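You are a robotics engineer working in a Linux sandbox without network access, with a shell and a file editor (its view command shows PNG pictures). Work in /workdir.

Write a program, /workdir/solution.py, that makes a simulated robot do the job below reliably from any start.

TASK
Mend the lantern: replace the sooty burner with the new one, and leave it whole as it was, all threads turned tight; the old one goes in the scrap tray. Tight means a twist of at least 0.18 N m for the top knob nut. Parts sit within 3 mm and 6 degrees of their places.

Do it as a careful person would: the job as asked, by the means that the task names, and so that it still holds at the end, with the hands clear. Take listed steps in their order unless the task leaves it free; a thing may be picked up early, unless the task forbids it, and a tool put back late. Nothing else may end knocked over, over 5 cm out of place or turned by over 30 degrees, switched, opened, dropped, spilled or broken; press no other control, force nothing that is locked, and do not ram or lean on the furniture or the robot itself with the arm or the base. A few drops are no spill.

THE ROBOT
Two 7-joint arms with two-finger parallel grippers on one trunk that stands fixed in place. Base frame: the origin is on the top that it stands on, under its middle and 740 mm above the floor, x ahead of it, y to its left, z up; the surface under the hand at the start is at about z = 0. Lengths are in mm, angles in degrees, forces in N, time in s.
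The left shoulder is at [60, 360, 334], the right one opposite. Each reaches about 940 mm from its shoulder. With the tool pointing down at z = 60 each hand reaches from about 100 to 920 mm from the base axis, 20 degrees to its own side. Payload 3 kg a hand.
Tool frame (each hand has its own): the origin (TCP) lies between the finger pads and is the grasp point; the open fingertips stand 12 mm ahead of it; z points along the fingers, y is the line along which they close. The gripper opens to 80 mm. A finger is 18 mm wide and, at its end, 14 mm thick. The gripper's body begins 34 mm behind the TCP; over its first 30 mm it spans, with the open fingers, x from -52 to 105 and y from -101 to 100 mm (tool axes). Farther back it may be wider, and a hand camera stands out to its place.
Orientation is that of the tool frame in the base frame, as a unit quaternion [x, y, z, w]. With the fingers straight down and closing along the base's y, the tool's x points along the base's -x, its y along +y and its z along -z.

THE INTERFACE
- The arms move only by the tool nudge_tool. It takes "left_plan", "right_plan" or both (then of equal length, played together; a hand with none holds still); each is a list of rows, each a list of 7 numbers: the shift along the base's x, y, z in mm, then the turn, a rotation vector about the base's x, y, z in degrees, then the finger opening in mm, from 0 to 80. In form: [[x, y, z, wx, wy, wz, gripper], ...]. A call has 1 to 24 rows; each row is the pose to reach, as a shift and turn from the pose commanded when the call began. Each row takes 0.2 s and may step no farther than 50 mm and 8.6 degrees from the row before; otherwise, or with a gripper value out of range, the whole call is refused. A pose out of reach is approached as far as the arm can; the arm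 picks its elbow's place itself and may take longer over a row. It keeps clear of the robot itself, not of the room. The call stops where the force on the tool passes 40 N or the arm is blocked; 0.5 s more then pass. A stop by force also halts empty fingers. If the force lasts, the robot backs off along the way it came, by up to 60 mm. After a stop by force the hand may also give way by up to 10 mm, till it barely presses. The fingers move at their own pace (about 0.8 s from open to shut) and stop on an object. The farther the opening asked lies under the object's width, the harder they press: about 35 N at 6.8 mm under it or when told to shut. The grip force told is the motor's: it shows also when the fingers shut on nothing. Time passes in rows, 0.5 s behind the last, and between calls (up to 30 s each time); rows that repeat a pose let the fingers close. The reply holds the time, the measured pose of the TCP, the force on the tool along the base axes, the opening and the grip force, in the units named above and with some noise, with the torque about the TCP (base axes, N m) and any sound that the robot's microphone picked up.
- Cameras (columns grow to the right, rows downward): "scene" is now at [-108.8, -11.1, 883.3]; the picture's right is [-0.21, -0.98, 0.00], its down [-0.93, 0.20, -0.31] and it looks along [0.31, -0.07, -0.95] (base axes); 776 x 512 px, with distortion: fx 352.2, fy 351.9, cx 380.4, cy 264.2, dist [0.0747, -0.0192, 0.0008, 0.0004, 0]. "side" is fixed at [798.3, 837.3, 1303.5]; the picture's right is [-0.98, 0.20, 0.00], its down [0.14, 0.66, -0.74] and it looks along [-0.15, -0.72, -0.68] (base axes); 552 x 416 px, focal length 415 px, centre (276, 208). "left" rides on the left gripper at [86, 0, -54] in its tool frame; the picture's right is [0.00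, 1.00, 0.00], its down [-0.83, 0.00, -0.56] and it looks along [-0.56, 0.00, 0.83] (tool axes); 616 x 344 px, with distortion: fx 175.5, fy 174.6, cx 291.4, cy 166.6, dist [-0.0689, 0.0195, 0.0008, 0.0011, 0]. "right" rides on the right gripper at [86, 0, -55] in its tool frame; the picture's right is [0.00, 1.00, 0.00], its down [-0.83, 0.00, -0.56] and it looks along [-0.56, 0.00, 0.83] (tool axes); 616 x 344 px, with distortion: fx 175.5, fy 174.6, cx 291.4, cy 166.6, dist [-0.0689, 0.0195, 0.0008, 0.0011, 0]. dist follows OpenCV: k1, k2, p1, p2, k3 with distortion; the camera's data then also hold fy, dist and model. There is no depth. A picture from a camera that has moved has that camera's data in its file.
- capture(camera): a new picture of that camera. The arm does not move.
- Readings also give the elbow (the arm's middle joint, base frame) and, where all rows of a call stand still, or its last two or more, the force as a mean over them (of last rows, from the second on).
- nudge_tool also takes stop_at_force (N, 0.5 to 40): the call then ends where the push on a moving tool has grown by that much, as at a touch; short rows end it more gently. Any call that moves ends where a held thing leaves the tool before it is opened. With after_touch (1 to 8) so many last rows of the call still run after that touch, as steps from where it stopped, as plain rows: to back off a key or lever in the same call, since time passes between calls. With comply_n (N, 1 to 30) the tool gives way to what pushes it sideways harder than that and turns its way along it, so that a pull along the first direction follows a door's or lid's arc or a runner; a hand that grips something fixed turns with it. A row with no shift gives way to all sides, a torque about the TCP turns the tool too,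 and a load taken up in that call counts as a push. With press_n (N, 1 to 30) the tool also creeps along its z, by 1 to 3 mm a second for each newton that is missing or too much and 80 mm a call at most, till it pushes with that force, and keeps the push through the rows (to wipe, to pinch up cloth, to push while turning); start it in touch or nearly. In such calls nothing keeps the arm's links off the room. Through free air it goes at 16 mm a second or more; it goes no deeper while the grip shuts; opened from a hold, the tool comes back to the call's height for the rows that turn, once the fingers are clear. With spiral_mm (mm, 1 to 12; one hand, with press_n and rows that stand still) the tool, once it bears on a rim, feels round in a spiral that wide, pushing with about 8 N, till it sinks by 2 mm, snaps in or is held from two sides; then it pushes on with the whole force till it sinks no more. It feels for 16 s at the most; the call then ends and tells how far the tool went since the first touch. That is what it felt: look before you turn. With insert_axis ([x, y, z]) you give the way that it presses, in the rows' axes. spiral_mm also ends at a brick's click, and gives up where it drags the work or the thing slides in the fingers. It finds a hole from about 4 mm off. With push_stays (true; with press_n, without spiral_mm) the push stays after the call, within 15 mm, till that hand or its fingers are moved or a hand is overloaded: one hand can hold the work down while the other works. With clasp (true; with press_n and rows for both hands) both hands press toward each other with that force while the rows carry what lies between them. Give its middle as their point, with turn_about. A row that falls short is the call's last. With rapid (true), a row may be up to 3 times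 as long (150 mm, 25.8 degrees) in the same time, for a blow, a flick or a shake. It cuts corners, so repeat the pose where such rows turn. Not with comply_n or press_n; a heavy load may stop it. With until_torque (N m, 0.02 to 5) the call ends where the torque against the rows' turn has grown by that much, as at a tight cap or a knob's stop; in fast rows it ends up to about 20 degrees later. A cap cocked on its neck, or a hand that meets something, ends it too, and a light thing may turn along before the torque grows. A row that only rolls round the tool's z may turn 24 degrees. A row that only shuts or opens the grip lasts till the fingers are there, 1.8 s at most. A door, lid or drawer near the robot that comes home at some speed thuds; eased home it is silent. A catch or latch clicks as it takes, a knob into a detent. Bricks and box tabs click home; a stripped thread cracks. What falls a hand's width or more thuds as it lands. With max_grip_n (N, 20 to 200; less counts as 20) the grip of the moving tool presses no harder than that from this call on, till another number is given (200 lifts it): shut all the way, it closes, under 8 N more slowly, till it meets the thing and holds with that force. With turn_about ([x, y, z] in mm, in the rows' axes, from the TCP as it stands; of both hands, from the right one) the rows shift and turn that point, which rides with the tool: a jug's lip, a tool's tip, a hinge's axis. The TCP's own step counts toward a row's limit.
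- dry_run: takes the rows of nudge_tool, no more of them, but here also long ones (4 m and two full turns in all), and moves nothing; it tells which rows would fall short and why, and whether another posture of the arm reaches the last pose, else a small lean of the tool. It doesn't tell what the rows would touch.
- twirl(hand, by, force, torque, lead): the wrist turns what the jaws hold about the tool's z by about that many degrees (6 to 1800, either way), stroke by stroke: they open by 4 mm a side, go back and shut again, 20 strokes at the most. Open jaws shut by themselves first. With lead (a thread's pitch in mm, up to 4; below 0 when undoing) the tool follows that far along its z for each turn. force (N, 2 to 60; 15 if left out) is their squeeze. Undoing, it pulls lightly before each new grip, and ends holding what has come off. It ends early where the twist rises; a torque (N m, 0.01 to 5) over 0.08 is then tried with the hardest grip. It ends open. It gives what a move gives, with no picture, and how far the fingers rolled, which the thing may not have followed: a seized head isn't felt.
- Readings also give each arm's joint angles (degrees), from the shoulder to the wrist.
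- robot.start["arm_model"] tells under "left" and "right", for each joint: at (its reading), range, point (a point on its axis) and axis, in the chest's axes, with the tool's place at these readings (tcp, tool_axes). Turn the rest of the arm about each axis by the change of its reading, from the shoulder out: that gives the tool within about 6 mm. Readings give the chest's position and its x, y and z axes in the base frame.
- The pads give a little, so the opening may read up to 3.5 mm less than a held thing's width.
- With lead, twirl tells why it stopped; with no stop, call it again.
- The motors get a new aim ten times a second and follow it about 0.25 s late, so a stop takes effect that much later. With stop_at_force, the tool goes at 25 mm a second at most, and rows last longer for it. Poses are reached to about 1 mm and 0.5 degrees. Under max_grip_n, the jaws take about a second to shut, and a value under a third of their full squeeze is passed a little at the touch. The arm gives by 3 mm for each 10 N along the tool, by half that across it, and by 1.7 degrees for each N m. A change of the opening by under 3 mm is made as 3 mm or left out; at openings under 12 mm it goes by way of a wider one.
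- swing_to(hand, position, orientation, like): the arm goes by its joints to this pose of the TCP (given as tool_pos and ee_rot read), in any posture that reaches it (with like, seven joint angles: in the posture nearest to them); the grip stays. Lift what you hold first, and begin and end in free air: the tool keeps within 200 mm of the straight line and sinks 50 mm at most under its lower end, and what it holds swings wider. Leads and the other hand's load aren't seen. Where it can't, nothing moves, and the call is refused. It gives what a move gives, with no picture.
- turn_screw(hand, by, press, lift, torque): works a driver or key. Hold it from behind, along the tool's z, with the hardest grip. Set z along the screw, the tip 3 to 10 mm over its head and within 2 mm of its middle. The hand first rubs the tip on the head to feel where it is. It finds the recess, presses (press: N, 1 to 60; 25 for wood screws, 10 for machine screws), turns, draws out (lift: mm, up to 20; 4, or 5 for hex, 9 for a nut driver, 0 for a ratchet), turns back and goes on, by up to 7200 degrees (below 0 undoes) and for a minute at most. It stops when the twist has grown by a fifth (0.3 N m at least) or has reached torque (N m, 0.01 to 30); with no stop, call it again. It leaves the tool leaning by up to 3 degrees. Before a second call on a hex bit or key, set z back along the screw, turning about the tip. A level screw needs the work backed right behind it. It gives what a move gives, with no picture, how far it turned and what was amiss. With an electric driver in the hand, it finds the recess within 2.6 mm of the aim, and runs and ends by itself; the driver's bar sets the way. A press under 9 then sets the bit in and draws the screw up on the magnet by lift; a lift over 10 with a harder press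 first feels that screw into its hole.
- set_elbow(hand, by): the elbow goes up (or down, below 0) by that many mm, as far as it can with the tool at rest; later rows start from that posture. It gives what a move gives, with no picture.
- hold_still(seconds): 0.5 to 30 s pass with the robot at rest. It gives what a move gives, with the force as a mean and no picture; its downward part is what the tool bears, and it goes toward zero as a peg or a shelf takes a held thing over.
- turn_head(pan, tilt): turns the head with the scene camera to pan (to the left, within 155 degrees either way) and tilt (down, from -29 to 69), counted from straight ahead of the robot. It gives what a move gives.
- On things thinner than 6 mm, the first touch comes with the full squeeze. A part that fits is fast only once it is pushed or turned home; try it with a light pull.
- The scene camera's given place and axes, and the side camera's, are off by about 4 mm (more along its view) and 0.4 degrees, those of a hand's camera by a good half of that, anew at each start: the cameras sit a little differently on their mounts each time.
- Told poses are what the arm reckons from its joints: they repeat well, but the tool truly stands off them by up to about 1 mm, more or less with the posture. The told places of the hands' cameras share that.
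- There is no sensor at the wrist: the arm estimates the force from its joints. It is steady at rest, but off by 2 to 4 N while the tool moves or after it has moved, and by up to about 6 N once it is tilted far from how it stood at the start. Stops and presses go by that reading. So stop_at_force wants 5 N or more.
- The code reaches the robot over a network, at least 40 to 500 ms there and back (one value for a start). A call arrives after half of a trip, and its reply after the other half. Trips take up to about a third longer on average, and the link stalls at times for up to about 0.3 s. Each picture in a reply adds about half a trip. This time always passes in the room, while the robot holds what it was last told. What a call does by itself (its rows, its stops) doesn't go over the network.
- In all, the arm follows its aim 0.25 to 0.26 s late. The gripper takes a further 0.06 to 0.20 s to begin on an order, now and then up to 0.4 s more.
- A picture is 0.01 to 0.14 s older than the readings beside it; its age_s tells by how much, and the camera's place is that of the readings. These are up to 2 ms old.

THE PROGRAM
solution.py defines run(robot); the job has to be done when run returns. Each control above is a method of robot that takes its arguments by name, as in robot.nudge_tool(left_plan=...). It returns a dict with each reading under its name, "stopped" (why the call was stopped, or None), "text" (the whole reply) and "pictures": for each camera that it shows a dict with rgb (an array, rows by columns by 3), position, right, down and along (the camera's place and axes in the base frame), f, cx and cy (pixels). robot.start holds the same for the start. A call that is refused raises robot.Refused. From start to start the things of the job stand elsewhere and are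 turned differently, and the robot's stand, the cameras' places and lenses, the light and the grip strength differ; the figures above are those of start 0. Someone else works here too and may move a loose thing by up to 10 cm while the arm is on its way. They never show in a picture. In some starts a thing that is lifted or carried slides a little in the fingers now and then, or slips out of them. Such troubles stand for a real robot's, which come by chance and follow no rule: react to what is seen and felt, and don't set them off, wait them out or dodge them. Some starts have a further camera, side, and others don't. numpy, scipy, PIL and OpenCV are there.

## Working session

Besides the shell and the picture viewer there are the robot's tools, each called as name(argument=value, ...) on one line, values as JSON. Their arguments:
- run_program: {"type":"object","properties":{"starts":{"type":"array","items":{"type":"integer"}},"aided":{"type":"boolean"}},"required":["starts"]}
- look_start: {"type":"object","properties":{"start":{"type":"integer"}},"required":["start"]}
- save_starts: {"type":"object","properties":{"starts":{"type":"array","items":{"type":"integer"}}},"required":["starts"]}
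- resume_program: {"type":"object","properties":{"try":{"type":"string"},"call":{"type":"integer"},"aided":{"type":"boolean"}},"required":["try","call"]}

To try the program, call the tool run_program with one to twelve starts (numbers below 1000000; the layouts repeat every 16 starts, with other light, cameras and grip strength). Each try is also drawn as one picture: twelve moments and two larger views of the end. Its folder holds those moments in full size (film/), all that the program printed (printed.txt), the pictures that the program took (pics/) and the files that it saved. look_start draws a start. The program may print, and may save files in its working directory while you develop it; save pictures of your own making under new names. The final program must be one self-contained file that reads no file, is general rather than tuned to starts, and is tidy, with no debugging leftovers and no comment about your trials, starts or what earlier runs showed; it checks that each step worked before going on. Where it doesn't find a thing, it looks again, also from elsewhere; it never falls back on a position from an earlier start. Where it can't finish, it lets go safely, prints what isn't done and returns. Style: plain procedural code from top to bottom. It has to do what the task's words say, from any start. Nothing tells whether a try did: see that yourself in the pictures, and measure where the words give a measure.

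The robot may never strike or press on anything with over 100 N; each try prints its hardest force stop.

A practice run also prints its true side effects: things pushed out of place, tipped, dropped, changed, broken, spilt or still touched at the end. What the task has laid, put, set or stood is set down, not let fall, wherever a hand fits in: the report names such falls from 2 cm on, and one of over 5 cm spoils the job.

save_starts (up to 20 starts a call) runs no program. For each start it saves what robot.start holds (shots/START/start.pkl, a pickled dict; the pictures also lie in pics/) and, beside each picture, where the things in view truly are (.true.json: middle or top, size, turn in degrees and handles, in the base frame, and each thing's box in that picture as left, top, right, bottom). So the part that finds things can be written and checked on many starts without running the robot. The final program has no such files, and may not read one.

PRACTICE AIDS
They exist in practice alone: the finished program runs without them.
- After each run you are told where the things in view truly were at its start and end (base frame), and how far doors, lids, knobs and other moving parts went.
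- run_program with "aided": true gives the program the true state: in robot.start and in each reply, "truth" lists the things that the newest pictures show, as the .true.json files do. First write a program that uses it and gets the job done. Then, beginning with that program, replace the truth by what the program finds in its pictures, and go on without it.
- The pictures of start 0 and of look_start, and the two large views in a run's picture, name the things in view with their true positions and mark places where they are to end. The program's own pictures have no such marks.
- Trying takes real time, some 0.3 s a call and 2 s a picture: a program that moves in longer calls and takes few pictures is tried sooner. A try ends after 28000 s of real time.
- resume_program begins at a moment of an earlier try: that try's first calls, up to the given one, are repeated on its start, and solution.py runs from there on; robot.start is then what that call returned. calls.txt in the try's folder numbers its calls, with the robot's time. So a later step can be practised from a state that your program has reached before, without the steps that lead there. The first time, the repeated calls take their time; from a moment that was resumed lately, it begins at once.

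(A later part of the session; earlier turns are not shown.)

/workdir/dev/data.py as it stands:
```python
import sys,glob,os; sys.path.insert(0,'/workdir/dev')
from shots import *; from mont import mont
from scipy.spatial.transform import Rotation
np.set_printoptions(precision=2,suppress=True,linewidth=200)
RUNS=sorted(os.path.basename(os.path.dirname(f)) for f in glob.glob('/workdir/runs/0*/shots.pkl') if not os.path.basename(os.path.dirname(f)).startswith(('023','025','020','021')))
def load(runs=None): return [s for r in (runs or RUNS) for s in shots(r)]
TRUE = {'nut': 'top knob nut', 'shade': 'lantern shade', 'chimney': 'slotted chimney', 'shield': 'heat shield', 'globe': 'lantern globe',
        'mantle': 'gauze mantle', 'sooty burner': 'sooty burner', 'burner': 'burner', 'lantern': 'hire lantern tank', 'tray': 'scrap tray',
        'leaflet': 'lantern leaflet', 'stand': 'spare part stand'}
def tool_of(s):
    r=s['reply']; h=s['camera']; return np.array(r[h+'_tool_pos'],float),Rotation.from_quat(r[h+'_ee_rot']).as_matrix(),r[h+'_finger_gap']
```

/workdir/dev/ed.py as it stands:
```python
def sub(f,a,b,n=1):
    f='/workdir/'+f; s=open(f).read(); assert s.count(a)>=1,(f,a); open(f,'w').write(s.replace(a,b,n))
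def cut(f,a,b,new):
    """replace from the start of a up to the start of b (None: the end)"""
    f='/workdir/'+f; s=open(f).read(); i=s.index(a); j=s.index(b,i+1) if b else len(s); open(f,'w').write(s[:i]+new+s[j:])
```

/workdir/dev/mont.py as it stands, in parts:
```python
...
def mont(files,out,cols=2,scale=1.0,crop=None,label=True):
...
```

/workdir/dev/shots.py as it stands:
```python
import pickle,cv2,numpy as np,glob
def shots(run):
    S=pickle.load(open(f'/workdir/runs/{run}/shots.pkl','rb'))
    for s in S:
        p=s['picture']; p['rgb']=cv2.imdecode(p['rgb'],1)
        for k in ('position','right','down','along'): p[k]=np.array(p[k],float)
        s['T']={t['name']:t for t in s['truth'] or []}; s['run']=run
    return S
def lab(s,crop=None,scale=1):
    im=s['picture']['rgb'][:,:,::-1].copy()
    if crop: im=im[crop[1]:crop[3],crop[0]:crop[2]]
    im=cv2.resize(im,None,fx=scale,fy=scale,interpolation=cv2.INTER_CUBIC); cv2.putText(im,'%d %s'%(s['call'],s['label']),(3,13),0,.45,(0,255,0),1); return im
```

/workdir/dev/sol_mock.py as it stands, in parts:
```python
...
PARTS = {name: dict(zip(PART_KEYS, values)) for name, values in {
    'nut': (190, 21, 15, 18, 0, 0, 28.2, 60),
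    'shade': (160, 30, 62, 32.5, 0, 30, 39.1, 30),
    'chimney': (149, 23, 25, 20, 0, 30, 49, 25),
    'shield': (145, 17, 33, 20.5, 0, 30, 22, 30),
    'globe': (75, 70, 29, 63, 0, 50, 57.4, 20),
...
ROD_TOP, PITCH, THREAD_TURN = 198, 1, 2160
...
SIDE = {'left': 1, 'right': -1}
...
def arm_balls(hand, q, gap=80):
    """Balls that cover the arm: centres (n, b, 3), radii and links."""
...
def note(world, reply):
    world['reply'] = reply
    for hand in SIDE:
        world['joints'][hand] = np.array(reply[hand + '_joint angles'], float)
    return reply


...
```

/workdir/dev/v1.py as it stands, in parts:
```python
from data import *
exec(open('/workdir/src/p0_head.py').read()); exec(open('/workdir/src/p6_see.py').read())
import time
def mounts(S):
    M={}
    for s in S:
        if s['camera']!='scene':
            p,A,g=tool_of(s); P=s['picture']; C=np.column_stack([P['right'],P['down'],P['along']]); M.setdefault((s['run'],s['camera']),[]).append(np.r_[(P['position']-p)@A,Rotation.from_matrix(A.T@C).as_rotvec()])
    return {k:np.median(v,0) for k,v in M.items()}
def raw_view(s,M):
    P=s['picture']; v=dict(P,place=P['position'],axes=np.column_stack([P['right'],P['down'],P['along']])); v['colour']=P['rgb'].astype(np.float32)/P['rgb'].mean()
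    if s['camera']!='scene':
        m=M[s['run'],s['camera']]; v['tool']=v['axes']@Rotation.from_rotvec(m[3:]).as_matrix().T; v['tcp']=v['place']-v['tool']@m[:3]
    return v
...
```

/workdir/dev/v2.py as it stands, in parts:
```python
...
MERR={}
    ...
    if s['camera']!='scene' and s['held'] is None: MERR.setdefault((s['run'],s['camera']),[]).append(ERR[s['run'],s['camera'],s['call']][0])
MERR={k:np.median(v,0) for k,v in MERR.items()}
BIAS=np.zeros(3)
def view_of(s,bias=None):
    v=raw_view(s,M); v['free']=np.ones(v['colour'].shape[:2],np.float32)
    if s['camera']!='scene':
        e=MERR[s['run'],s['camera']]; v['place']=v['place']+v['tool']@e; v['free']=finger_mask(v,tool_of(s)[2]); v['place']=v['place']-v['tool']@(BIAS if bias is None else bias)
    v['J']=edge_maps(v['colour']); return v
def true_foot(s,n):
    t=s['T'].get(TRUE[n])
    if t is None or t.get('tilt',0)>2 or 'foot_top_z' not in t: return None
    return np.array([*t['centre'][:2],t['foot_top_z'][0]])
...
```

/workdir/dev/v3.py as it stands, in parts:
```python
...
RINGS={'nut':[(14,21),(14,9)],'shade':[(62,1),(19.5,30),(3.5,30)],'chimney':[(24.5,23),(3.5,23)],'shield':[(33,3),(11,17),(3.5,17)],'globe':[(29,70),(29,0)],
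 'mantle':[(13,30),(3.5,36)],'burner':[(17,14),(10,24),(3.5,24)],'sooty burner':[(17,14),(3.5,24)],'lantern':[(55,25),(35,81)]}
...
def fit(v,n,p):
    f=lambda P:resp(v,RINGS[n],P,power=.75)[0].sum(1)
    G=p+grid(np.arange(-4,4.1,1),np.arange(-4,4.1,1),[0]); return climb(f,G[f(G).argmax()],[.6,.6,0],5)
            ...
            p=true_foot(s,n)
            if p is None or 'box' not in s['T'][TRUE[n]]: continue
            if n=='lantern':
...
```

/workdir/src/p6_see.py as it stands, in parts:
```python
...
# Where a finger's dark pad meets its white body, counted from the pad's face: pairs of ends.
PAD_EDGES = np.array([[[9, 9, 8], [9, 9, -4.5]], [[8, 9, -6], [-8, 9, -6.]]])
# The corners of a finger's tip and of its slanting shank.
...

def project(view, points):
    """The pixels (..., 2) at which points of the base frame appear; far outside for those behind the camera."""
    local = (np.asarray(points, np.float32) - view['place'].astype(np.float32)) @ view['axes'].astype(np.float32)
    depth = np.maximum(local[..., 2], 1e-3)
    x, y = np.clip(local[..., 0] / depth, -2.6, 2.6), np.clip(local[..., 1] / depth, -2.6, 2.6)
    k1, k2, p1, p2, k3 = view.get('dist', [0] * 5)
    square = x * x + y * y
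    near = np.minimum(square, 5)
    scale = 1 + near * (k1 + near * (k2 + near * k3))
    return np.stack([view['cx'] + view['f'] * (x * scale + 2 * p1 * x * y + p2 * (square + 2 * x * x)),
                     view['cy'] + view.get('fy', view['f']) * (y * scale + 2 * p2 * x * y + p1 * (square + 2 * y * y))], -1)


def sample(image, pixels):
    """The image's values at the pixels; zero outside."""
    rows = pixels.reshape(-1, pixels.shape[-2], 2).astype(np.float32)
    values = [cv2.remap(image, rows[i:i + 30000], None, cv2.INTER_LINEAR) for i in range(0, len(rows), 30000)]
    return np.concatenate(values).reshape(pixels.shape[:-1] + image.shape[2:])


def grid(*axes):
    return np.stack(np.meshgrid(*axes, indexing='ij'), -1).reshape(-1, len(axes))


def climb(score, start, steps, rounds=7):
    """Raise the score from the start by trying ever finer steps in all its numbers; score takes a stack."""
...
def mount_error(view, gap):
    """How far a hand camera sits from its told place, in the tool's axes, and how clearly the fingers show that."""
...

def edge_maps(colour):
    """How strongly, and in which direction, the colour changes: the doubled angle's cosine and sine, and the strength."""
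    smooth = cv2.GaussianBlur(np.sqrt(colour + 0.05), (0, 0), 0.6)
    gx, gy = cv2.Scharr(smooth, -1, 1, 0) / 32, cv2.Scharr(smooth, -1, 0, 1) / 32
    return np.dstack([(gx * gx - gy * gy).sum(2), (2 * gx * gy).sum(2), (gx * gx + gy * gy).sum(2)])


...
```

View /workdir/pics/a.png

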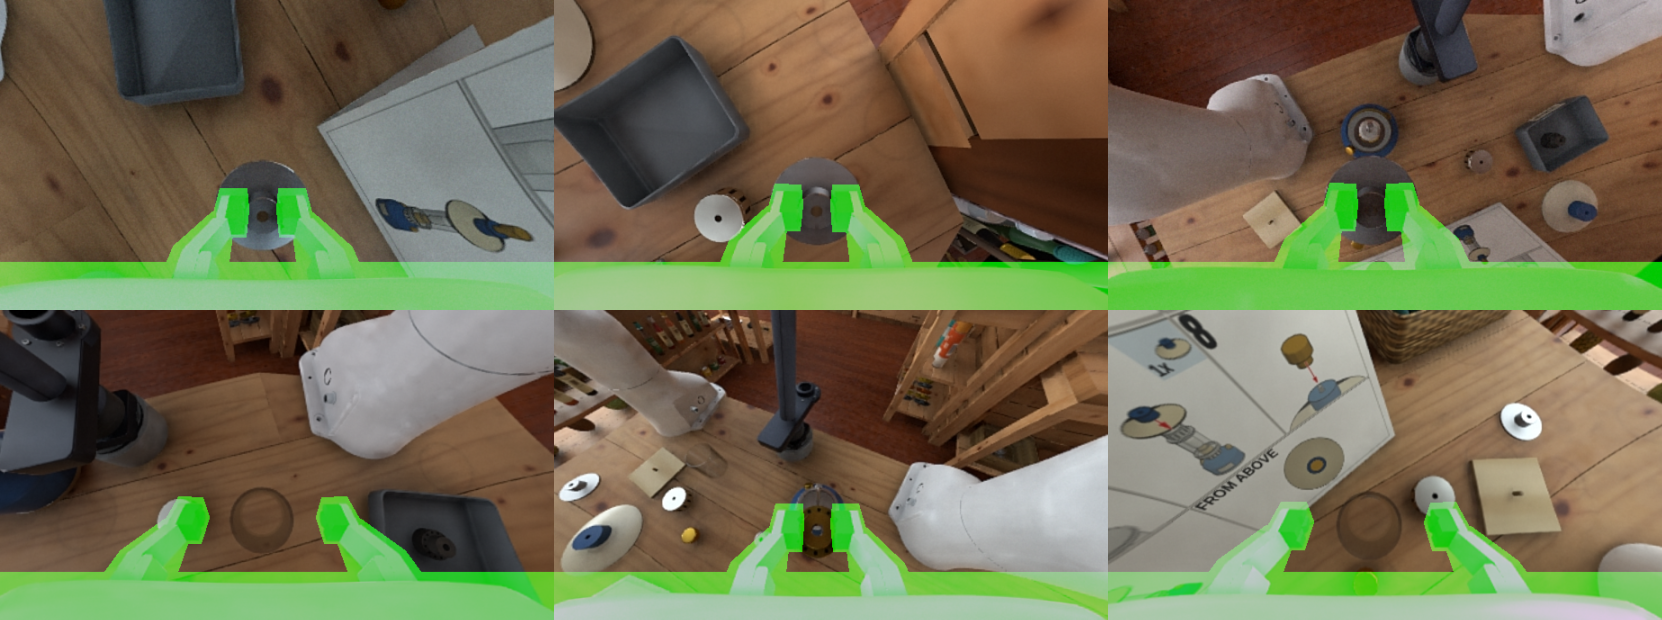

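```bash
cd /workdir/dev; python3 - <<'E'
from data import *
S=shots('026_start11'); print(S[8]['truth'][:2])
E
sed -i "s/if p is None or 'box' not in s\['T'\]\[TRUE\[n\]\]: continue/if p is None or np.dot(p-s['picture']['position'],s['picture']['along'])<.6*np.linalg.norm(p-s['picture']['position']): continue/" v3.py; time python3 v3.py
```

```text
[{'name': 'hire lantern tank', 'centre': [136.0, -21.0, 99.0], 'size': [112.0, 110.0, 198.0], 'yaw': -108.0, 'tilt': 0, 'foot_top_z': [0.0, 198.0]}, {'name': 'burner', 'centre': [241.0, 41.0, 12.0], 'size': [34.0, 34.0, 24.0], 'yaw': 59.0, 'tilt': 0, 'foot_top_z': [0.0, 24.0]}]
burner 140 [(3.5, 24.0, 0.4), (11.5, 23.0, 0.22), (16.5, 14.0, 0.33)]
   held 0 110 [-0.55  0.01 -0.72] [0.47 0.59 0.56]
   held 1 30 [-0.66 -0.04 -1.18] [0.28 0.64 0.5 ]
nut 107 [(5.5, -3.0, 0.08), (7.5, -1.0, 0.09), (8.5, 0.0, 0.1), (12.0, 5.0, 0.12), (12.5, 22.0, 0.27), (14.0, 9.0, 0.13), (14.0, 21.0, 0.3), (20.5, 12.0, 0.09), (23.5, 15.0, 0.07)]
   held 0 63 [ 0.12 -0.37  0.01] [0.79 0.79 0.34]
   held 1 44 [-1.3  -0.18  0.  ] [1.31 0.63 0.01]
shade 94 [(3.5, 30.0, 0.42), (20.0, 30.0, 0.4), (63.0, 2.0, 0.38)]
   held 0 44 [-0.41 -0.3  -0.23] [0.52 0.6  0.3 ]
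   held 1 50 [-1.17  0.07 -0.67] [0.56 0.39 0.32]
chimney 100 [(3.0, 22.0, 0.4), (24.5, 24.0, 0.3), (25.5, 3.0, 0.1)]
   held 0 56 [-0.73 -0.33 -0.45] [0.67 0.85 0.39]
   held 1 44 [-0.99  0.15 -0.57] [0.57 0.43 0.33]
shield 83 [(3.5, 17.0, 0.41), (8.0, 7.0, 0.11), (9.0, 6.0, 0.11), (11.5, 1.0, 0.1), (11.5, 18.0, 0.16), (14.0, 12.0, 0.11), (21.0, 21.0, 0.09), (33.5, 3.0, 0.29)]
   held 0 39 [-0.57 -0.14 -0.34] [0.54 0.51 0.34]
   held 1 44 [-1.25  0.17 -0.72] [0.46 0.45 0.27]
globe 85 [(22.0, 74.0, 0.04), (26.0, 71.0, 0.11), (27.0, -3.0, 0.11), (29.0, 0.0, 0.12), (29.0, 70.0, 0.22)]
   held 0 40 [-0.55 -0.07 -0.67] [0.31 0.5  0.37]
   held 1 45 [-0.01 -0.01 -0.01] [1.08 0.76 1.28]
mantle 84 [(2.0, 20.0, 0.22), (3.5, 37.0, 0.56), (9.0, 4.0, 0.11), (10.0, 37.0, 0.27), (14.0, 31.0, 0.38), (14.5, 19.0, 0.34)]
   held 0 38 [-0.58 -0.27 -0.67] [0.37 0.63 0.44]
   held 1 46 [-0.59  0.12 -0.7 ] [0.36 0.42 0.43]
lantern 104 [(3.5, 180.0, 0.22), (4.0, 100.0, 0.05), (10.5, 100.0, 0.1), (11.0, 116.0, 0.06), (11.5, 82.0, 0.08), (11.5, 90.0, 0.08), (12.5, 58.0, 0.09), (12.5, 70.0, 0.08), (14.0, 16.0, 0.05), (14.0, 146.0, 0.12), (14.5, 124.0, 0.11), (16.5, 90.0, 0.18), (17.0, 76.0, 0.19), (18.0, 66.0, 0.16), (19.5, 10.0, 0.09), (19.5, 20.0, 0.09), (20.5, 18.0, 0.09), (24.0, 148.0, 0.18), (25.5, 176.0, 0.11), (26.5, 114.0, 0.15), (27.5, 106.0, 0.15), (28.0, 160.0, 0.11), (30.0, 82.0, 0.27), (30.0, 120.0, 0.16), (32.0, 150.0, 0.11), (35.0, 82.0, 0.3), (44.0, 92.0, 0.12), (44.5, -4.0, 0.12), (45.5, 86.0, 0.12), (48.0, 68.0, 0.15), (54.5, 36.0, 0.2), (57.5, 18.0, 0.18)]
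   held 0 104 [-0.12  0.08 -0.22] [0.71 1.03 1.02]
real	0m41.011s
user	0m39.672s
sys	0m1.946s
```

View /workdir/pics/a.png

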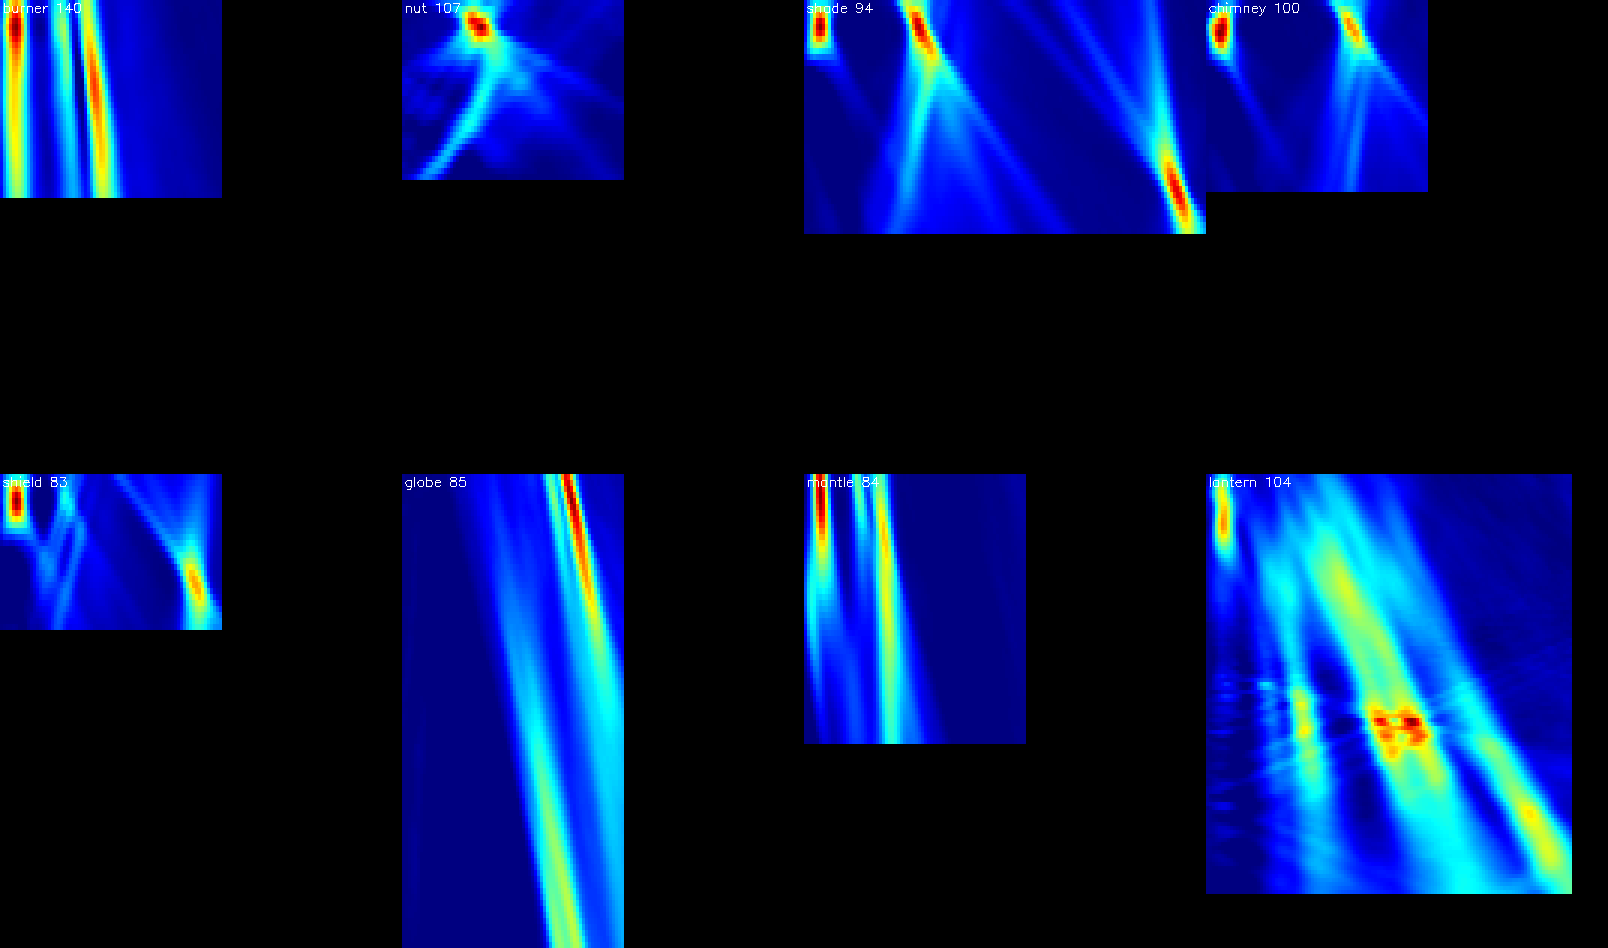

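```bash
cd /workdir/dev; cat > v4.py <<'E'
from v3 import *
RINGS.update({'nut':[(14,20),(14,9)],'shade':[(62,1.5),(19.5,30),(3.5,30)],'mantle':[(14,30),(10,36),(3.5,36)],'burner':[(16.7,14),(11,23),(3.5,24)]})
rows=[];rhs=[];tag=[]
for s in S:
    if s['camera']=='scene': continue
    v=None
    for n in ('shade','chimney','shield','globe','mantle','burner'):
        p=true_foot(s,n)
        if p is None or n in s['stack']: continue
        d=p+[0,0,RINGS[n][0][1]]-s['picture']['position']
        if np.linalg.norm(d)>220 or d@s['picture']['along']<.6*np.linalg.norm(d) or (n=='globe' and s['held']==n): continue
        v=v or view_of(s); q=fit(v,n,p)
        if np.abs(q-p).max()>2.8: continue
        Jm=np.c_[np.eye(2),-d[:2]/d[2]]@v['tool']; rows.append(Jm); rhs.append((q-p)[:2]); tag.append((s['run'],s['camera']))
A=np.vstack(rows); b=np.concatenate(rhs); x=np.linalg.lstsq(A,b,rcond=None)[0]; print(len(rows),x,b.std(),(b-A@x).std(),np.sqrt(np.diag(np.linalg.inv(A.T@A)))*(b-A@x).std())
for k in sorted(set(tag)):
    m=np.repeat([t==k for t in tag],2)
    if m.sum()>30: y=np.linalg.lstsq(A[m],b[m],rcond=None)[0]; print(k,m.sum()//2,y,(b[m]-A[m]@y).std().round(2),MERR[k])
E
python3 v4.py
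```

```text
538 [ 0.28 -0.06 -1.51] 0.9016763009734009 0.558948720307734 [0.07 0.02 0.05]
('022_start2', 'left') 29 [ 1.09  0.03 -2.61] 0.41 [-0.36 -0.58 -0.26]
('024_start0', 'left') 26 [ 0.73  0.01 -1.36] 0.49 [ 2.68  1.38 -5.14]
('024_start12', 'right') 30 [ 0.87 -0.22 -1.29] 0.5 [-0.37  1.23 -3.08]
('024_start14', 'right') 30 [ 0.64  0.02 -1.61] 0.36 [-1.11  0.75  0.21]
('024_start3', 'left') 28 [ 0.74  0.02 -2.59] 0.44 [-1.52 -0.87 -3.03]
('024_start5', 'left') 24 [ 0.13  0.02 -1.52] 0.57 [-0.62  1.18 -3.81]
('024_start6', 'left') 33 [ 0.42  0.16 -1.74] 0.45 [ 2.82  1.   -1.95]
('024_start8', 'left') 31 [ 0.47 -0.26 -1.1 ] 0.47 [ 2.23 -0.41 -3.26]
('024_start9', 'left') 34 [ 0.25  0.02 -1.46] 0.38 [-2.36  0.48  2.52]
('026_start11', 'right') 30 [ 0.43 -0.06 -1.68] 0.37 [ 1.   -0.59 -0.58]
('026_start13', 'right') 32 [ 0.16 -0.06 -1.75] 0.42 [2.93 0.67 1.36]
('026_start14', 'right') 29 [ 0.91 -0.08 -1.86] 0.48 [-1.07  0.66 -0.02]
('026_start17', 'left') 23 [ 0.46  0.59 -1.78] 0.73 [-0.57  0.07 -4.12]
('026_start23', 'left') 25 [ 4.1  -0.27 -4.56] 0.19 [-0.56 -2.39 -3.5 ]
('026_start4', 'left') 35 [-0.33 -0.13 -1.32] 0.41 [ 1.68  0.24 -3.76]
```

```bash
cd /workdir; python3 - <<'E'
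import sys; sys.path.insert(0,'/workdir/dev')
from ed import *
f='src/p6_see.py'
cut(f,"PAD_EDGES =","def project(",'''PAD_EDGES = np.array([[[8.6, 9, 9.6], [8.6, 9, -2.9]], [[7.6, 9, -4.4], [-8.4, 9, -4.4]]])
# The corners of a finger's tip and of its slanting shank.
FINGER_CORNERS = [[[x, y, z] for x in (-10, 9.5) for y in (0, 15) for z in (-5.5, 13)],
                  [[x, y, z] for x in (-10, 9.5) for y, z in ((8, -4), (16, -3), (29, -21), (29, -39), (7, -39))]]


''')
sub('dev/v2.py',"for k,v in MERR.items()}\nBIAS","for k,v in MERR.items()}\nBIAS")
E
rm /tmp/ERR.pkl; cd dev; cat > v5.py <<'E'
from v2 import *
FACE={'nut':((3,11),21),'shade':((30,55),6),'hub':((7,17),30),'chimney':((7,21),23),'shield':((15,30),4),'mantle':((5,9),36),'burner':((5,14),20),'sooty burner':((5,14),20),'globe':((3,20),0),'lantern':((44,52),45)}
ang=np.linspace(0,2*np.pi,24,endpoint=False); U=np.c_[np.cos(ang),np.sin(ang),0*ang]
C={}
for s in S:
    v=None
    for n,((r0,r1),z) in FACE.items():
        m='shade' if n=='hub' else n; p=true_foot(s,m)
        if p is None or m in s['stack'][:-2] or s['held']==m or (m in s['stack'] and m!='shade') or (n=='hub' and 'nut' in s['stack']) or (n=='lantern' and (len(s['stack'])>3 or s['held'])): continue
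        d=p-s['picture']['position']
        if d@s['picture']['along']<.65*np.linalg.norm(d) or (s['camera']!='scene' and np.linalg.norm(d)>350): continue
        v=v or view_of(s); px=project(v,p+np.vstack([U*r for r in np.linspace(r0,r1,3)])+[0,0,z]); w=sample(v['free'],px[None])[0]>.99
        if w.mean()<.7: continue
        c=np.median(sample(s['picture']['rgb'].astype(np.float32),px[None])[0][w],0)+2
        im=s['picture']['rgb'][:300:3,::3].reshape(-1,3)+2.; lg=np.log(im[:,[0,2]]/im[:,1:2]); wood=(lg[:,0]>.15)&(lg[:,0]<.6)&(lg[:,1]<-.2)&(lg[:,1]>-.7); ref=np.median(im[wood],0)
        C.setdefault(n,[]).append(np.r_[np.log(c[[0,2]]/c[1]),np.log(c.mean()/ref.mean()),np.log(c[[0,2]]/c[1])-np.log(ref[[0,2]]/ref[1])])
        if n=='globe': C.setdefault('wood',[]).append(np.r_[np.log(ref[[0,2]]/ref[1]),np.log(ref.mean()/255),0,0])
for n,c in C.items():
    c=np.array(c); print(n,len(c)); print(np.percentile(c,[3,15,50,85,97],axis=0).T.round(2).tolist())
E
time python3 v5.py
```

```text
shade 208
[[-0.01, 0.06, 0.1, 0.13, 0.17], [-0.2, -0.17, -0.15, -0.12, -0.06], [0.16, 0.28, 0.39, 0.48, 0.61], [-0.28, -0.26, -0.23, -0.21, -0.19], [0.18, 0.2, 0.23, 0.25, 0.3]]
burner 165
[[0.12, 0.18, 0.36, 0.51, 0.63], [-1.65, -1.53, -1.24, -0.69, -0.07], [-0.89, -0.76, -0.49, 0.42, 0.59], [-0.24, -0.15, 0.03, 0.17, 0.32], [-1.27, -1.15, -0.88, -0.3, 0.32]]
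nut 77
[[0.15, 0.17, 0.36, 0.51, 0.6], [-1.7, -1.62, -1.23, -0.89, -0.75], [-0.7, -0.63, -0.28, 0.42, 0.64], [-0.14, -0.1, 0.04, 0.19, 0.25], [-1.32, -1.23, -0.87, -0.54, -0.39]]
hub 130
[[-0.68, -0.61, -0.5, -0.24, -0.14], [0.19, 0.28, 0.44, 0.48, 0.51], [-0.81, -0.56, -0.37, -0.06, 0.3], [-0.94, -0.91, -0.85, -0.57, -0.46], [0.56, 0.65, 0.81, 0.84, 0.86]]
chimney 67
[[-0.12, -0.04, 0.08, 0.17, 0.25], [-0.16, -0.14, -0.08, -0.01, 0.04], [-0.5, -0.38, -0.11, 0.94, 1.09], [-0.37, -0.35, -0.22, -0.15, -0.09], [0.22, 0.25, 0.27, 0.35, 0.36]]
shield 58
[[-0.09, -0.05, 0.03, 0.07, 0.11], [-0.04, -0.01, 0.01, 0.05, 0.07], [-0.17, -0.11, 0.16, 0.53, 0.86], [-0.35, -0.33, -0.29, -0.25, -0.21], [0.35, 0.36, 0.37, 0.39, 0.41]]
globe 58
[[0.22, 0.27, 0.32, 0.37, 0.43], [-0.42, -0.4, -0.34, -0.26, -0.17], [-0.42, -0.24, -0.06, 0.05, 0.41], [-0.11, -0.03, -0.0, 0.05, 0.11], [-0.07, -0.03, 0.0, 0.09, 0.17]]
wood 58
[[0.23, 0.28, 0.33, 0.36, 0.38], [-0.41, -0.39, -0.36, -0.33, -0.31], [-1.42, -1.35, -1.21, -1.07, -0.86], [0.0, 0.0, 0.0, 0.0, 0.0], [0.0, 0.0, 0.0, 0.0, 0.0]]
lantern 91
[[-0.4, -0.32, -0.2, -0.01, 0.18], [0.04, 0.12, 0.25, 0.31, 0.35], [-0.53, -0.45, -0.35, -0.2, -0.06], [-0.69, -0.64, -0.55, -0.32, -0.16], [0.4, 0.51, 0.62, 0.68, 0.7]]
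mantle 66
[[-0.07, -0.0, 0.04, 0.06, 0.09], [-0.08, -0.05, -0.03, -0.02, 0.02], [0.38, 0.45, 0.52, 0.57, 0.67], [-0.31, -0.3, -0.29, -0.27, -0.26], [0.29, 0.31, 0.33, 0.35, 0.36]]
sooty burner 55
[[-0.03, 0.01, 0.08, 0.11, 0.14], [-0.13, -0.11, -0.08, -0.03, 0.01], [-0.95, -0.88, -0.75, -0.64, -0.6], [-0.31, -0.27, -0.24, -0.22, -0.21], [0.23, 0.25, 0.29, 0.32, 0.37]]
real	1m14.294s
user	1m3.946s
sys	0m10.558s
```

```bash
cd /workdir/dev; python3 - <<'E'
from data import *
seen={}
for r in RUNS:
    k=int(r.split('start')[1])%16
    if k in seen: continue
    L=[s for s in shots(r) if s['label']=='survey rest']
    if L: seen[k]=L[0]; L[0]['label']=r
mont([lab(seen[k],(130,40,680,420),0.76) for k in sorted(seen)],'/workdir/pics/a.png',4)
print(sorted(seen))
E
```

```text
[0, 1, 2, 3, 4, 5, 6, 7, 8, 9, 10, 11, 12, 13, 14, 15]
```

View /workdir/pics/a.png

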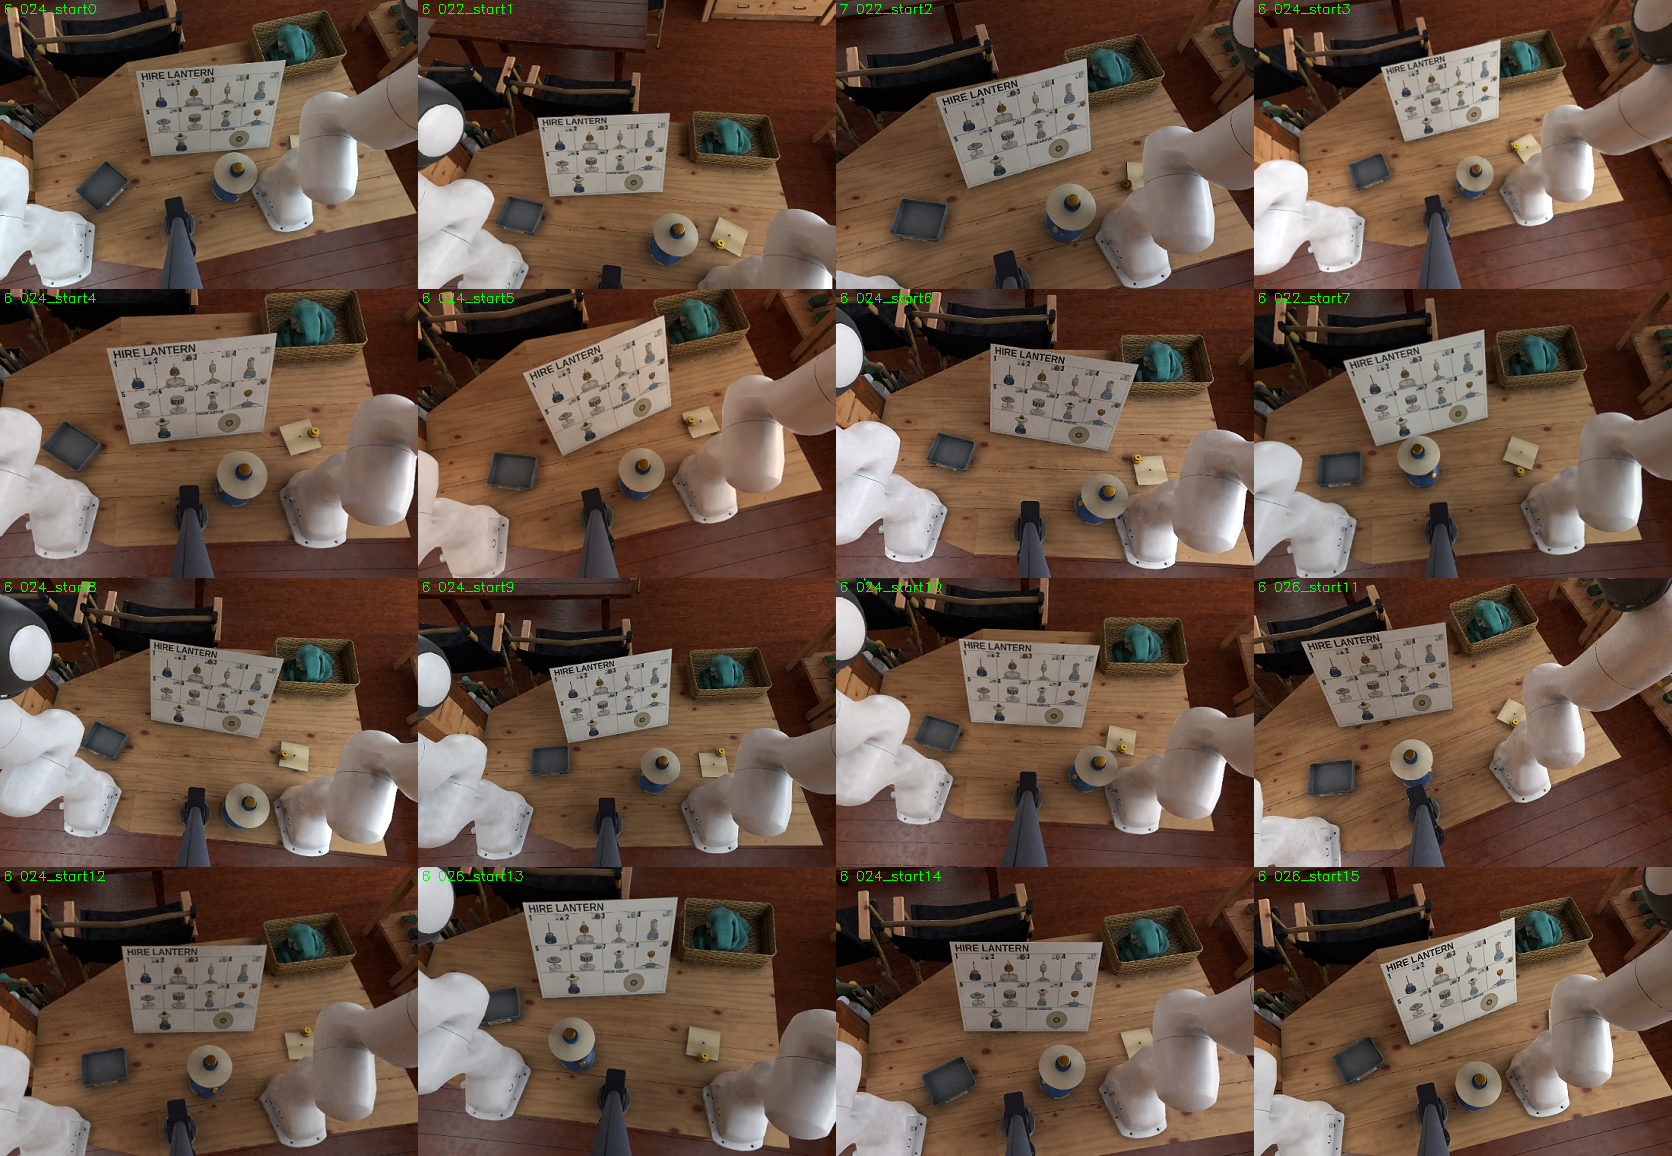

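```bash
cd /workdir; python3 - <<'E'
import sys; sys.path.insert(0,'/workdir/dev')
from ed import *
f='src/p6_see.py'
cut(f,"def edge_maps(",None,'''def edge_maps(colour):
    """The direction in which the colour changes, as cosine and sine of twice its angle, weighted in three ways."""
    smooth = cv2.GaussianBlur(np.sqrt(colour + 0.05), (0, 0), 0.6)
    gx, gy = cv2.Scharr(smooth, -1, 1, 0) / 32, cv2.Scharr(smooth, -1, 0, 1) / 32
    doubled = np.dstack([(gx * gx - gy * gy).sum(2), (2 * gx * gy).sum(2)])
    strength = (gx * gx + gy * gy).sum(2, keepdims=True) + 0.02 ** 2
    return {'plain': doubled / strength, 'broad': cv2.GaussianBlur(doubled / strength, (0, 0), 1.2),
            'sharp': doubled / strength ** 0.75}


def tones(rgb):
    """Each pixel's blueness, redness and brightness as logarithms, counted from those of the table's wood."""
    red, green, blue = np.log(cv2.GaussianBlur(rgb.astype(np.float32), (0, 0), 0.8) + 2).transpose(2, 0, 1)
    tone = np.dstack([blue - green, red - green, green])
    wood = (np.abs(tone[..., 0] + 0.42) < 0.22) & (np.abs(tone[..., 1] - 0.33) < 0.17)
    return tone - (np.median(tone[wood], 0) if wood.mean() > 0.02 else np.float32([-0.36, 0.33, np.median(green)]))


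def blank_out(view, points):
    """Mark the part of the picture that a body with these corners hides."""
    cv2.fillConvexPoly(view['free'], cv2.convexHull(project(view, points).round().astype(np.int32)), 0)


def blank_gripper(view, gap):
    view['free'][int(view['cy'] + 0.77 * view['f']):] = 0
    for side in (1, -1):
        for corners in FINGER_CORNERS:
            blank_out(view, view['tcp'] + ((np.array(corners) + [0, gap / 2, 0]) * [1, side, 1]) @ view['tool'].T)


def blank_balls(view, centres, radii):
    around = ring(1, 0, 12) @ view['axes'].T
    for centre, radius in zip(centres, radii):
        if (centre - view['place']) @ view['axes'][:, 2] > radius + 20:
            blank_out(view, centre + radius * around)
E
cat > src/p7_match.py <<'E'
# ---------------------------------------------------------------- how the things look

# Round things as profiles from the foot up and inward: radius, height, and how clearly that corner shows as a rim.
PROFILES = {
    'nut': [(8.5, 0, 0.5), (8.5, 8, 0), (14, 9, 1), (14, 20.5, 1)],
    'shade': [(62, 1.5, 1), (19.5, 15, 1), (19.5, 30, 1), (3.5, 30, 1)],
    'chimney': [(25, 1, 0.5), (24.5, 23, 1), (3.2, 23, 1)],
    'shield': [(33, 2.5, 1), (11.2, 6, 0), (11.2, 17, 0.5), (3.5, 17, 1)],
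    'globe': [(29, 0, 0.7), (29, 70, 1)],
    'mantle': [(10, 0, 0.5), (14, 6, 0.5), (14, 30, 1), (10, 36, 0.5), (3.5, 36, 1)],
    'burner': [(16.7, 0, 0.5), (16.7, 14, 1), (11, 14, 0), (11, 23.5, 0.5), (3.5, 24, 1)],
    'lantern': [(48, 0, 0), (55, 26, 1), (48, 50, 0), (33, 68, 0), (35, 81, 1), (30, 81, 1), (30, 75, 0),
                (3, 75, 0), (3, ROD_TOP, 0.5)]}
PROFILES['sooty burner'] = PROFILES['burner']
# Colours as ranges of blueness, redness and brightness, counted from the wood's.
BRASS, BLUE = ((-3, -0.3), (-0.4, 0.45), (-1.5, 2)), ((0.42, 2), (-2, -0.38), (-1.5, 1))
CREAM, WHITE = ((0.1, 0.4), (-0.4, -0.12), (0, 1.2)), ((0.2, 0.5), (-0.45, -0.17), (0.15, 1.5))
METAL, SOOT = ((0.12, 0.55), (-0.55, -0.05), (-1, 2)), ((0.1, 0.55), (-0.55, -0.1), (-2.5, -0.35))
WOOD, GREY = ((-0.2, 0.25), (-0.2, 0.2), (-0.9, 0.6)), ((0.2, 0.7), (-0.7, -0.17), (-1.5, 0.15))
YELLOW = ((-0.1, 0.25), (-0.35, -0.1), (0.1, 1.2))
# Rings on their upper faces: radius, height, colour.
FACES = {
    'nut': [(4, 21, BRASS), (10, 21, BRASS)],
    'shade': [(38, 9, CREAM), (54, 4, CREAM), (15, 30, BLUE)],
    'chimney': [(10, 23, METAL), (20, 23, METAL)],
    'shield': [(18, 5, METAL), (28, 4, METAL)],
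    'globe': [(15, 0, WOOD)],
    'mantle': [(7.5, 36, WHITE)],
    'burner': [(7.5, 24, BRASS), (13, 14, BRASS)],
    'sooty burner': [(7.5, 24, SOOT), (13, 14, SOOT)],
    'lantern': [(49, 48, BLUE)]}
# Flat things by the corners of a face, and its colour.
PANELS = {
    'tray': ([(-69, -54, 30), (69, -54, 30), (69, 54, 30), (-69, 54, 30)], GREY),
    'stand': ([(-50, -50, 9), (50, -50, 9), (50, 50, 9), (-50, 50, 9)], YELLOW),
    'leaflet': ([(-210, -97, 2), (210, -97, 2), (210, 55, 265), (-210, 55, 265)], WHITE)}


def ring(radius, z, count):
    angles = np.arange(count) * 2 * np.pi / count
    return np.column_stack([radius * np.cos(angles), radius * np.sin(angles), np.full(count, z)])


def in_sight(points, camera, discs):
    """Whether the camera sees the points past discs (radius, height) around the z axis."""
    share = (discs[:, 1] - points[:, 2:]) / (camera[2] - points[:, 2:] + 1e-6)
    hits = points[:, None, :2] + share[..., None] * (camera - points)[:, None, :2]
    return ~((share > 0.002) & (np.linalg.norm(hits, axis=2) < discs[:, 0] - 0.3)).any(1)


def round_model(pieces, camera):
    """What a camera sees of round things (name, height) on one axis.

    Gives points on the edges with their directions and weights, and points on the faces with their colours.
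    """
    edges, faces, discs = [], [], [(0, 0)]
    for name, foot in pieces:
        profile = np.array(PROFILES[name], float) + [0, foot, 0]
        for radius, z, weight in profile:
            points = ring(radius, z, 12 + 2 * int(radius / 2.5))
            edges.append(np.column_stack([points, np.cross(points, [0, 0, 1 / radius]), [weight] * len(points)]))
        for low, high in zip(profile, profile[1:]):
            discs += [] if name == 'globe' else [(low + share * (high - low))[:2] for share in (0, 0.12, 0.5, 1)]
            grazing = low[0] / (np.hypot(*camera[:2]) + 1e-6)
            if high[1] - low[1] > 8 and abs(high[0] - low[0]) < 1 and grazing < 0.8:
                for angle in np.arctan2(camera[1], camera[0]) + np.arccos(grazing) * np.array([1, -1]):
                    edges += [[low[0] * np.cos(angle), low[0] * np.sin(angle), z, 0, 0, 1, min(1, 0.3 / grazing)]
                              for z in np.arange(low[1] + 2, high[1], 4 if low[0] > 5 else 10)]
        if name != 'globe' or len(pieces) == 1:
            faces += [[*point, *np.ravel(colour)] for radius, z, colour in FACES[name] for point in ring(radius, z + foot, 10)]
    edges, faces, discs = np.vstack(edges), np.array(faces), np.array(discs)
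    return (edges[in_sight(edges[:, :3], camera, discs) & (edges[:, 6] > 0)],
            faces[in_sight(faces[:, :3] + [0, 0, 1], camera, discs)])


def panel_model(name):
    corners, colour = np.array(PANELS[name][0], float), PANELS[name][1]
    edges = [[*(a + share * (b - a)), *((b - a) / np.linalg.norm(b - a)), 1]
             for a, b in zip(corners, np.roll(corners, 1, 0)) for share in np.linspace(0.1, 0.9, 14)]
    shares = grid(*[np.linspace(0.12, 0.88, 5)] * 2)
    points = corners[0] + shares @ (corners[[1, 3]] - corners[0])
    return np.array(edges), np.column_stack([points, np.tile(np.ravel(colour), (len(points), 1))])


def model(view, pieces, pose):
    """The model of a thing at a pose (x, y, z, turn, lean), in the base's axes from its foot."""
    axes = Rotation.from_euler('ZY', pose[3:], degrees=True).as_matrix()
    name = pieces[0][0]
    edges, faces = panel_model(name) if name in PANELS else round_model(pieces, (view['place'] - pose[:3]) @ axes)
    return (np.column_stack([edges[:, :3] @ axes.T, edges[:, 3:6] @ axes.T, edges[:, 6]]),
            np.column_stack([faces[:, :3] @ axes.T, faces[:, 3:]]))


def match(view, shape, places, kind):
    """How well a model fits a picture at each of the places: its edges, and the share of its faces in the right colour."""
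    edges, faces = shape
    pixels = project(view, places[:, None] + edges[:, :3])
    dx, dy = (project(view, places.mean(0) + edges[:, :3] + edges[:, 3:6]) - project(view, places.mean(0) + edges[:, :3])).T
    across = np.column_stack([dy * dy - dx * dx, -2 * dx * dy]) / (dx * dx + dy * dy + 1e-9)[:, None]
    weights = edges[:, 6] * (sample(view['free'], project(view, places.mean(0) + edges[None, :, :3]) if kind == 'sharp' else pixels) > 0.99)
    fit = ((sample(view[kind], pixels) * across).sum(2) * weights).sum(1) / np.sqrt(weights.sum(1) * edges[:, 6].sum() + 1)
    if kind == 'sharp' or len(faces) == 0:
        return fit
    pixels = project(view, places[:, None] + faces[:, :3])
    tone, free = sample(view['tones'], pixels), sample(view['free'], pixels) > 0.99
    right = ((tone > faces[:, 3::2]) & (tone < faces[:, 4::2])).all(2)
    return fit * ((right & free).sum(1) + 1) / (free.sum(1) + 2)


def settle(views, pieces, pose, steps):
    """Refine a pose by steps in its place, turn and lean; gives the pose and how well it fits."""
    pose = np.array(pose, float)
    for scale in (1, 0.6, 0.35, 0.2) if any(steps[3:]) else (1,):
        options = []
        for turn in grid(*[[0, -step, step] if step else [0] for step in steps[3:]]) * scale:
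            turned = pose + [0, 0, 0, *turn]
            shapes = [(view, model(view, pieces, turned)) for view in views]

            def fit(places):
                return sum(match(view, shape, places, 'sharp') for view, shape in shapes)

            turned[:3] = climb(fit, pose[:3], np.array(steps[:3]) * scale, 3 if any(steps[3:]) else 6)
            options.append((fit(turned[None, :3])[0], turned))
        pose = max(options, key=lambda option: option[0])[1]
    return pose, np.mean([match(view, model(view, pieces, pose), pose[None, :3], 'plain')[0] for view in views])


def spot(views, pieces, centre, reach, stances=((0, 0, 0),), free=(0, 0, 0), allowed=None):
    """The pose within reach of the centre at which a thing fits the pictures best, and how well it fits.

    stances are the heights, turns and leans to try, free the steps by which these may then change.
    """
    view, found = views[0], []
    distance = np.linalg.norm(view['place'] - [*centre[:2], stances[0][0] + PROFILE_TOP(pieces)])
    step = float(np.clip(2 * distance / view['f'], 1.2, 6))
    cell = min(2 * reach, 20 * step)
    count = int(np.ceil(reach / cell - 0.5))
    shifts = grid(*[np.arange(-cell / 2, cell / 2 + step / 2, step)] * 2, [0])
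    for middle in centre[:2] + cell * grid(*[np.arange(-count, count + 1)] * 2):
        places = shifts + [*middle, 0]
        places = places[np.linalg.norm(places[:, :2] - centre[:2], axis=1) <= reach]
        places = places[allowed(places)] if allowed and len(places) else places
        for stance in stances if len(places) else ():
            scores = sum(match(view, model(view, pieces, np.array([*middle, *stance])), places + [0, 0, stance[0]], 'broad')
                         for view in views)
            found.append((scores.max(), [*places[scores.argmax(), :2], *stance]))
    found.sort(key=lambda option: -option[0])
    options = [settle(views, pieces, pose, [step / 2, step / 2, *free]) for _, pose in found[:3]]
    return max(options, key=lambda option: option[1], default=(None, 0))


def PROFILE_TOP(pieces):
    name, foot = pieces[-1]
    return foot + (PARTS[name]['height'] if name in PARTS else 0)
E
cd dev; cat > v6.py <<'E'
from data import *
import v1,time
for f in ('p0_head','p1_arm','p6_see','p7_match'): exec(open('/workdir/src/%s.py'%f).read())
S=load(); M=v1.mounts(S)
ERR=pickle.load(open('/tmp/ERR.pkl','rb')) if os.path.exists('/tmp/ERR.pkl') else {}
for s in S:
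    k=(s['run'],s['camera'],s['call'])
    if s['camera']!='scene' and k not in ERR: ERR[k]=mount_error(v1.raw_view(s,M),tool_of(s)[2])
pickle.dump(ERR,open('/tmp/ERR.pkl','wb'))
MERR={}
for s in S:
    if s['camera']!='scene' and s['held'] is None: MERR.setdefault((s['run'],s['camera']),[]).append(ERR[s['run'],s['camera'],s['call']][0])
MERR={k:np.median(v,0) for k,v in MERR.items()}
def true_foot(s,n,tilt=2):
    t=s['T'].get(TRUE[n])
    if t is None or t.get('tilt',0)>tilt: return None
    if n=='tray': return np.array([*t.get('top',t.get('centre'))[:2],0])
    return np.array([*t['centre'][:2],t['foot_top_z'][0] if t['tilt']<3 else t['centre'][2]-PARTS[n]['height']/2])
def view_of(s):
    v=v1.raw_view(s,M); v['free']=np.ones(v['colour'].shape[:2],np.float32)
    if s['camera']!='scene':
        v['place']=v['place']+v['tool']@MERR[s['run'],s['camera']]; blank_gripper(v,tool_of(s)[2])
    else:
        for h in SIDE: c,r,l=arm_balls(h,np.array([s['reply'][h+'_joint angles']],float)); blank_balls(v,c[0],r)
    v.update(edge_maps(v['colour'])); v['tones']=tones(s['picture']['rgb']); return v
def blank_held(v,s):
    if s['held'] and s['held']!='globe':
        p=true_foot(s,s['held'],90); blank_out(v,p+np.vstack([ring(r+1.5,z,16) for r,z,_ in PROFILES[s['held']]]))
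def stack_pieces(stack): return [('lantern',0)]+[(n,PARTS[n]['seat']) for n in stack]
def draw(s,v,pieces,pose,im=None,col=(0,255,0),k=3):
    if im is None: im=cv2.resize(s['picture']['rgb'][:,:,::-1],None,fx=k,fy=k,interpolation=cv2.INTER_CUBIC)
    e,f=model(v,pieces,np.array(pose,float))
    for p in project(v,pose[:3]+e[:,:3]): cv2.circle(im,tuple(((p+.5)*k).astype(int).tolist()),1,col,-1)
    for p in project(v,pose[:3]+f[:,:3]): cv2.circle(im,tuple(((p+.5)*k).astype(int).tolist()),1,(255,0,255),-1)
    return im
def crop(im,v,p,w,k=3,label=''):
    c=((project(v,np.array(p,float)[None])[0]+.5)*k).astype(int); im=cv2.copyMakeBorder(im,w,w,w,w,0); c=np.clip(c,0,[im.shape[1]-2*w,im.shape[0]-2*w]); im=im[c[1]:c[1]+2*w,c[0]:c[0]+2*w].copy()
    cv2.putText(im,label,(3,12),0,.42,(0,255,255),1); return im
def report(R):
    for k,r in R.items():
        r=np.array(r); e=np.linalg.norm(r[:,:2],axis=1)
        print('%-22s n%3d err50/90/max %s  dz %s score min/10/50 %s'%(k,len(r),np.percentile(e,[50,90,100]).round(1),np.percentile(r[:,2],[0,50,100]).round(1),np.percentile(r[:,3],[0,10,50]).round(2)),'false 50/90/max %s'%np.percentile(r[:,4],[50,90,100]).round(2) if r.shape[1]>4 else '')
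E
cat > v7.py <<'E'
from v6 import *
R={}; bad=[]; rng=np.random.default_rng(0); t=time.time()
for s in S:
    if not s['label'].startswith('look'): continue
    n=s['label'][5:]
    if n=='tray': continue
    on=n=='lantern' or n in s['stack']; pieces=stack_pieces(s['stack']) if on else [(n,0)]
    p=true_foot(s,'lantern' if on else n,35)
    if p is None: continue
    v=view_of(s); blank_held(v,s)
    pose,q=spot([v],pieces,p+np.r_[rng.uniform(-5,5,2),0],14,[(p[2],0,0)])
    key=('L+'+(s['stack'] or ['-'])[-1]+(' h' if s['held'] else '')) if on else n
    e=pose[:3]-p; R.setdefault(key,[]).append([*e,q]); bad.append((np.linalg.norm(e)+(q<.2)*2,crop(draw(s,v,pieces,pose),v,p+[0,0,120 if on else 15],140,3,'%s %d %s %.1f %.2f'%(s['run'],s['call'],key[:9],np.linalg.norm(e),q))))
report(dict(sorted(R.items()))); print(time.time()-t)
bad.sort(key=lambda b:-b[0]); mont([b[1] for b in bad[:18]],'/workdir/pics/a.png',6)
E
time python3 v7.py
```

```text
  File "<stdin>", line 4
    cut(f,"def edge_maps(",None,'''def edge_maps(colour):
                                ^
SyntaxError: unterminated triple-quoted string literal (detected at line 38)
Traceback (most recent call last):
  File "/workdir/dev/v7.py", line 10, in <module>
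    v=view_of(s); blank_held(v,s)
  File "/workdir/dev/v6.py", line 22, in view_of
    v['place']=v['place']+v['tool']@MERR[s['run'],s['camera']]; blank_gripper(v,tool_of(s)[2])
                                                                ^^^^^^^^^^^^^
NameError: name 'blank_gripper' is not defined

real	0m6.981s
user	0m5.898s
sys	0m0.857s
```

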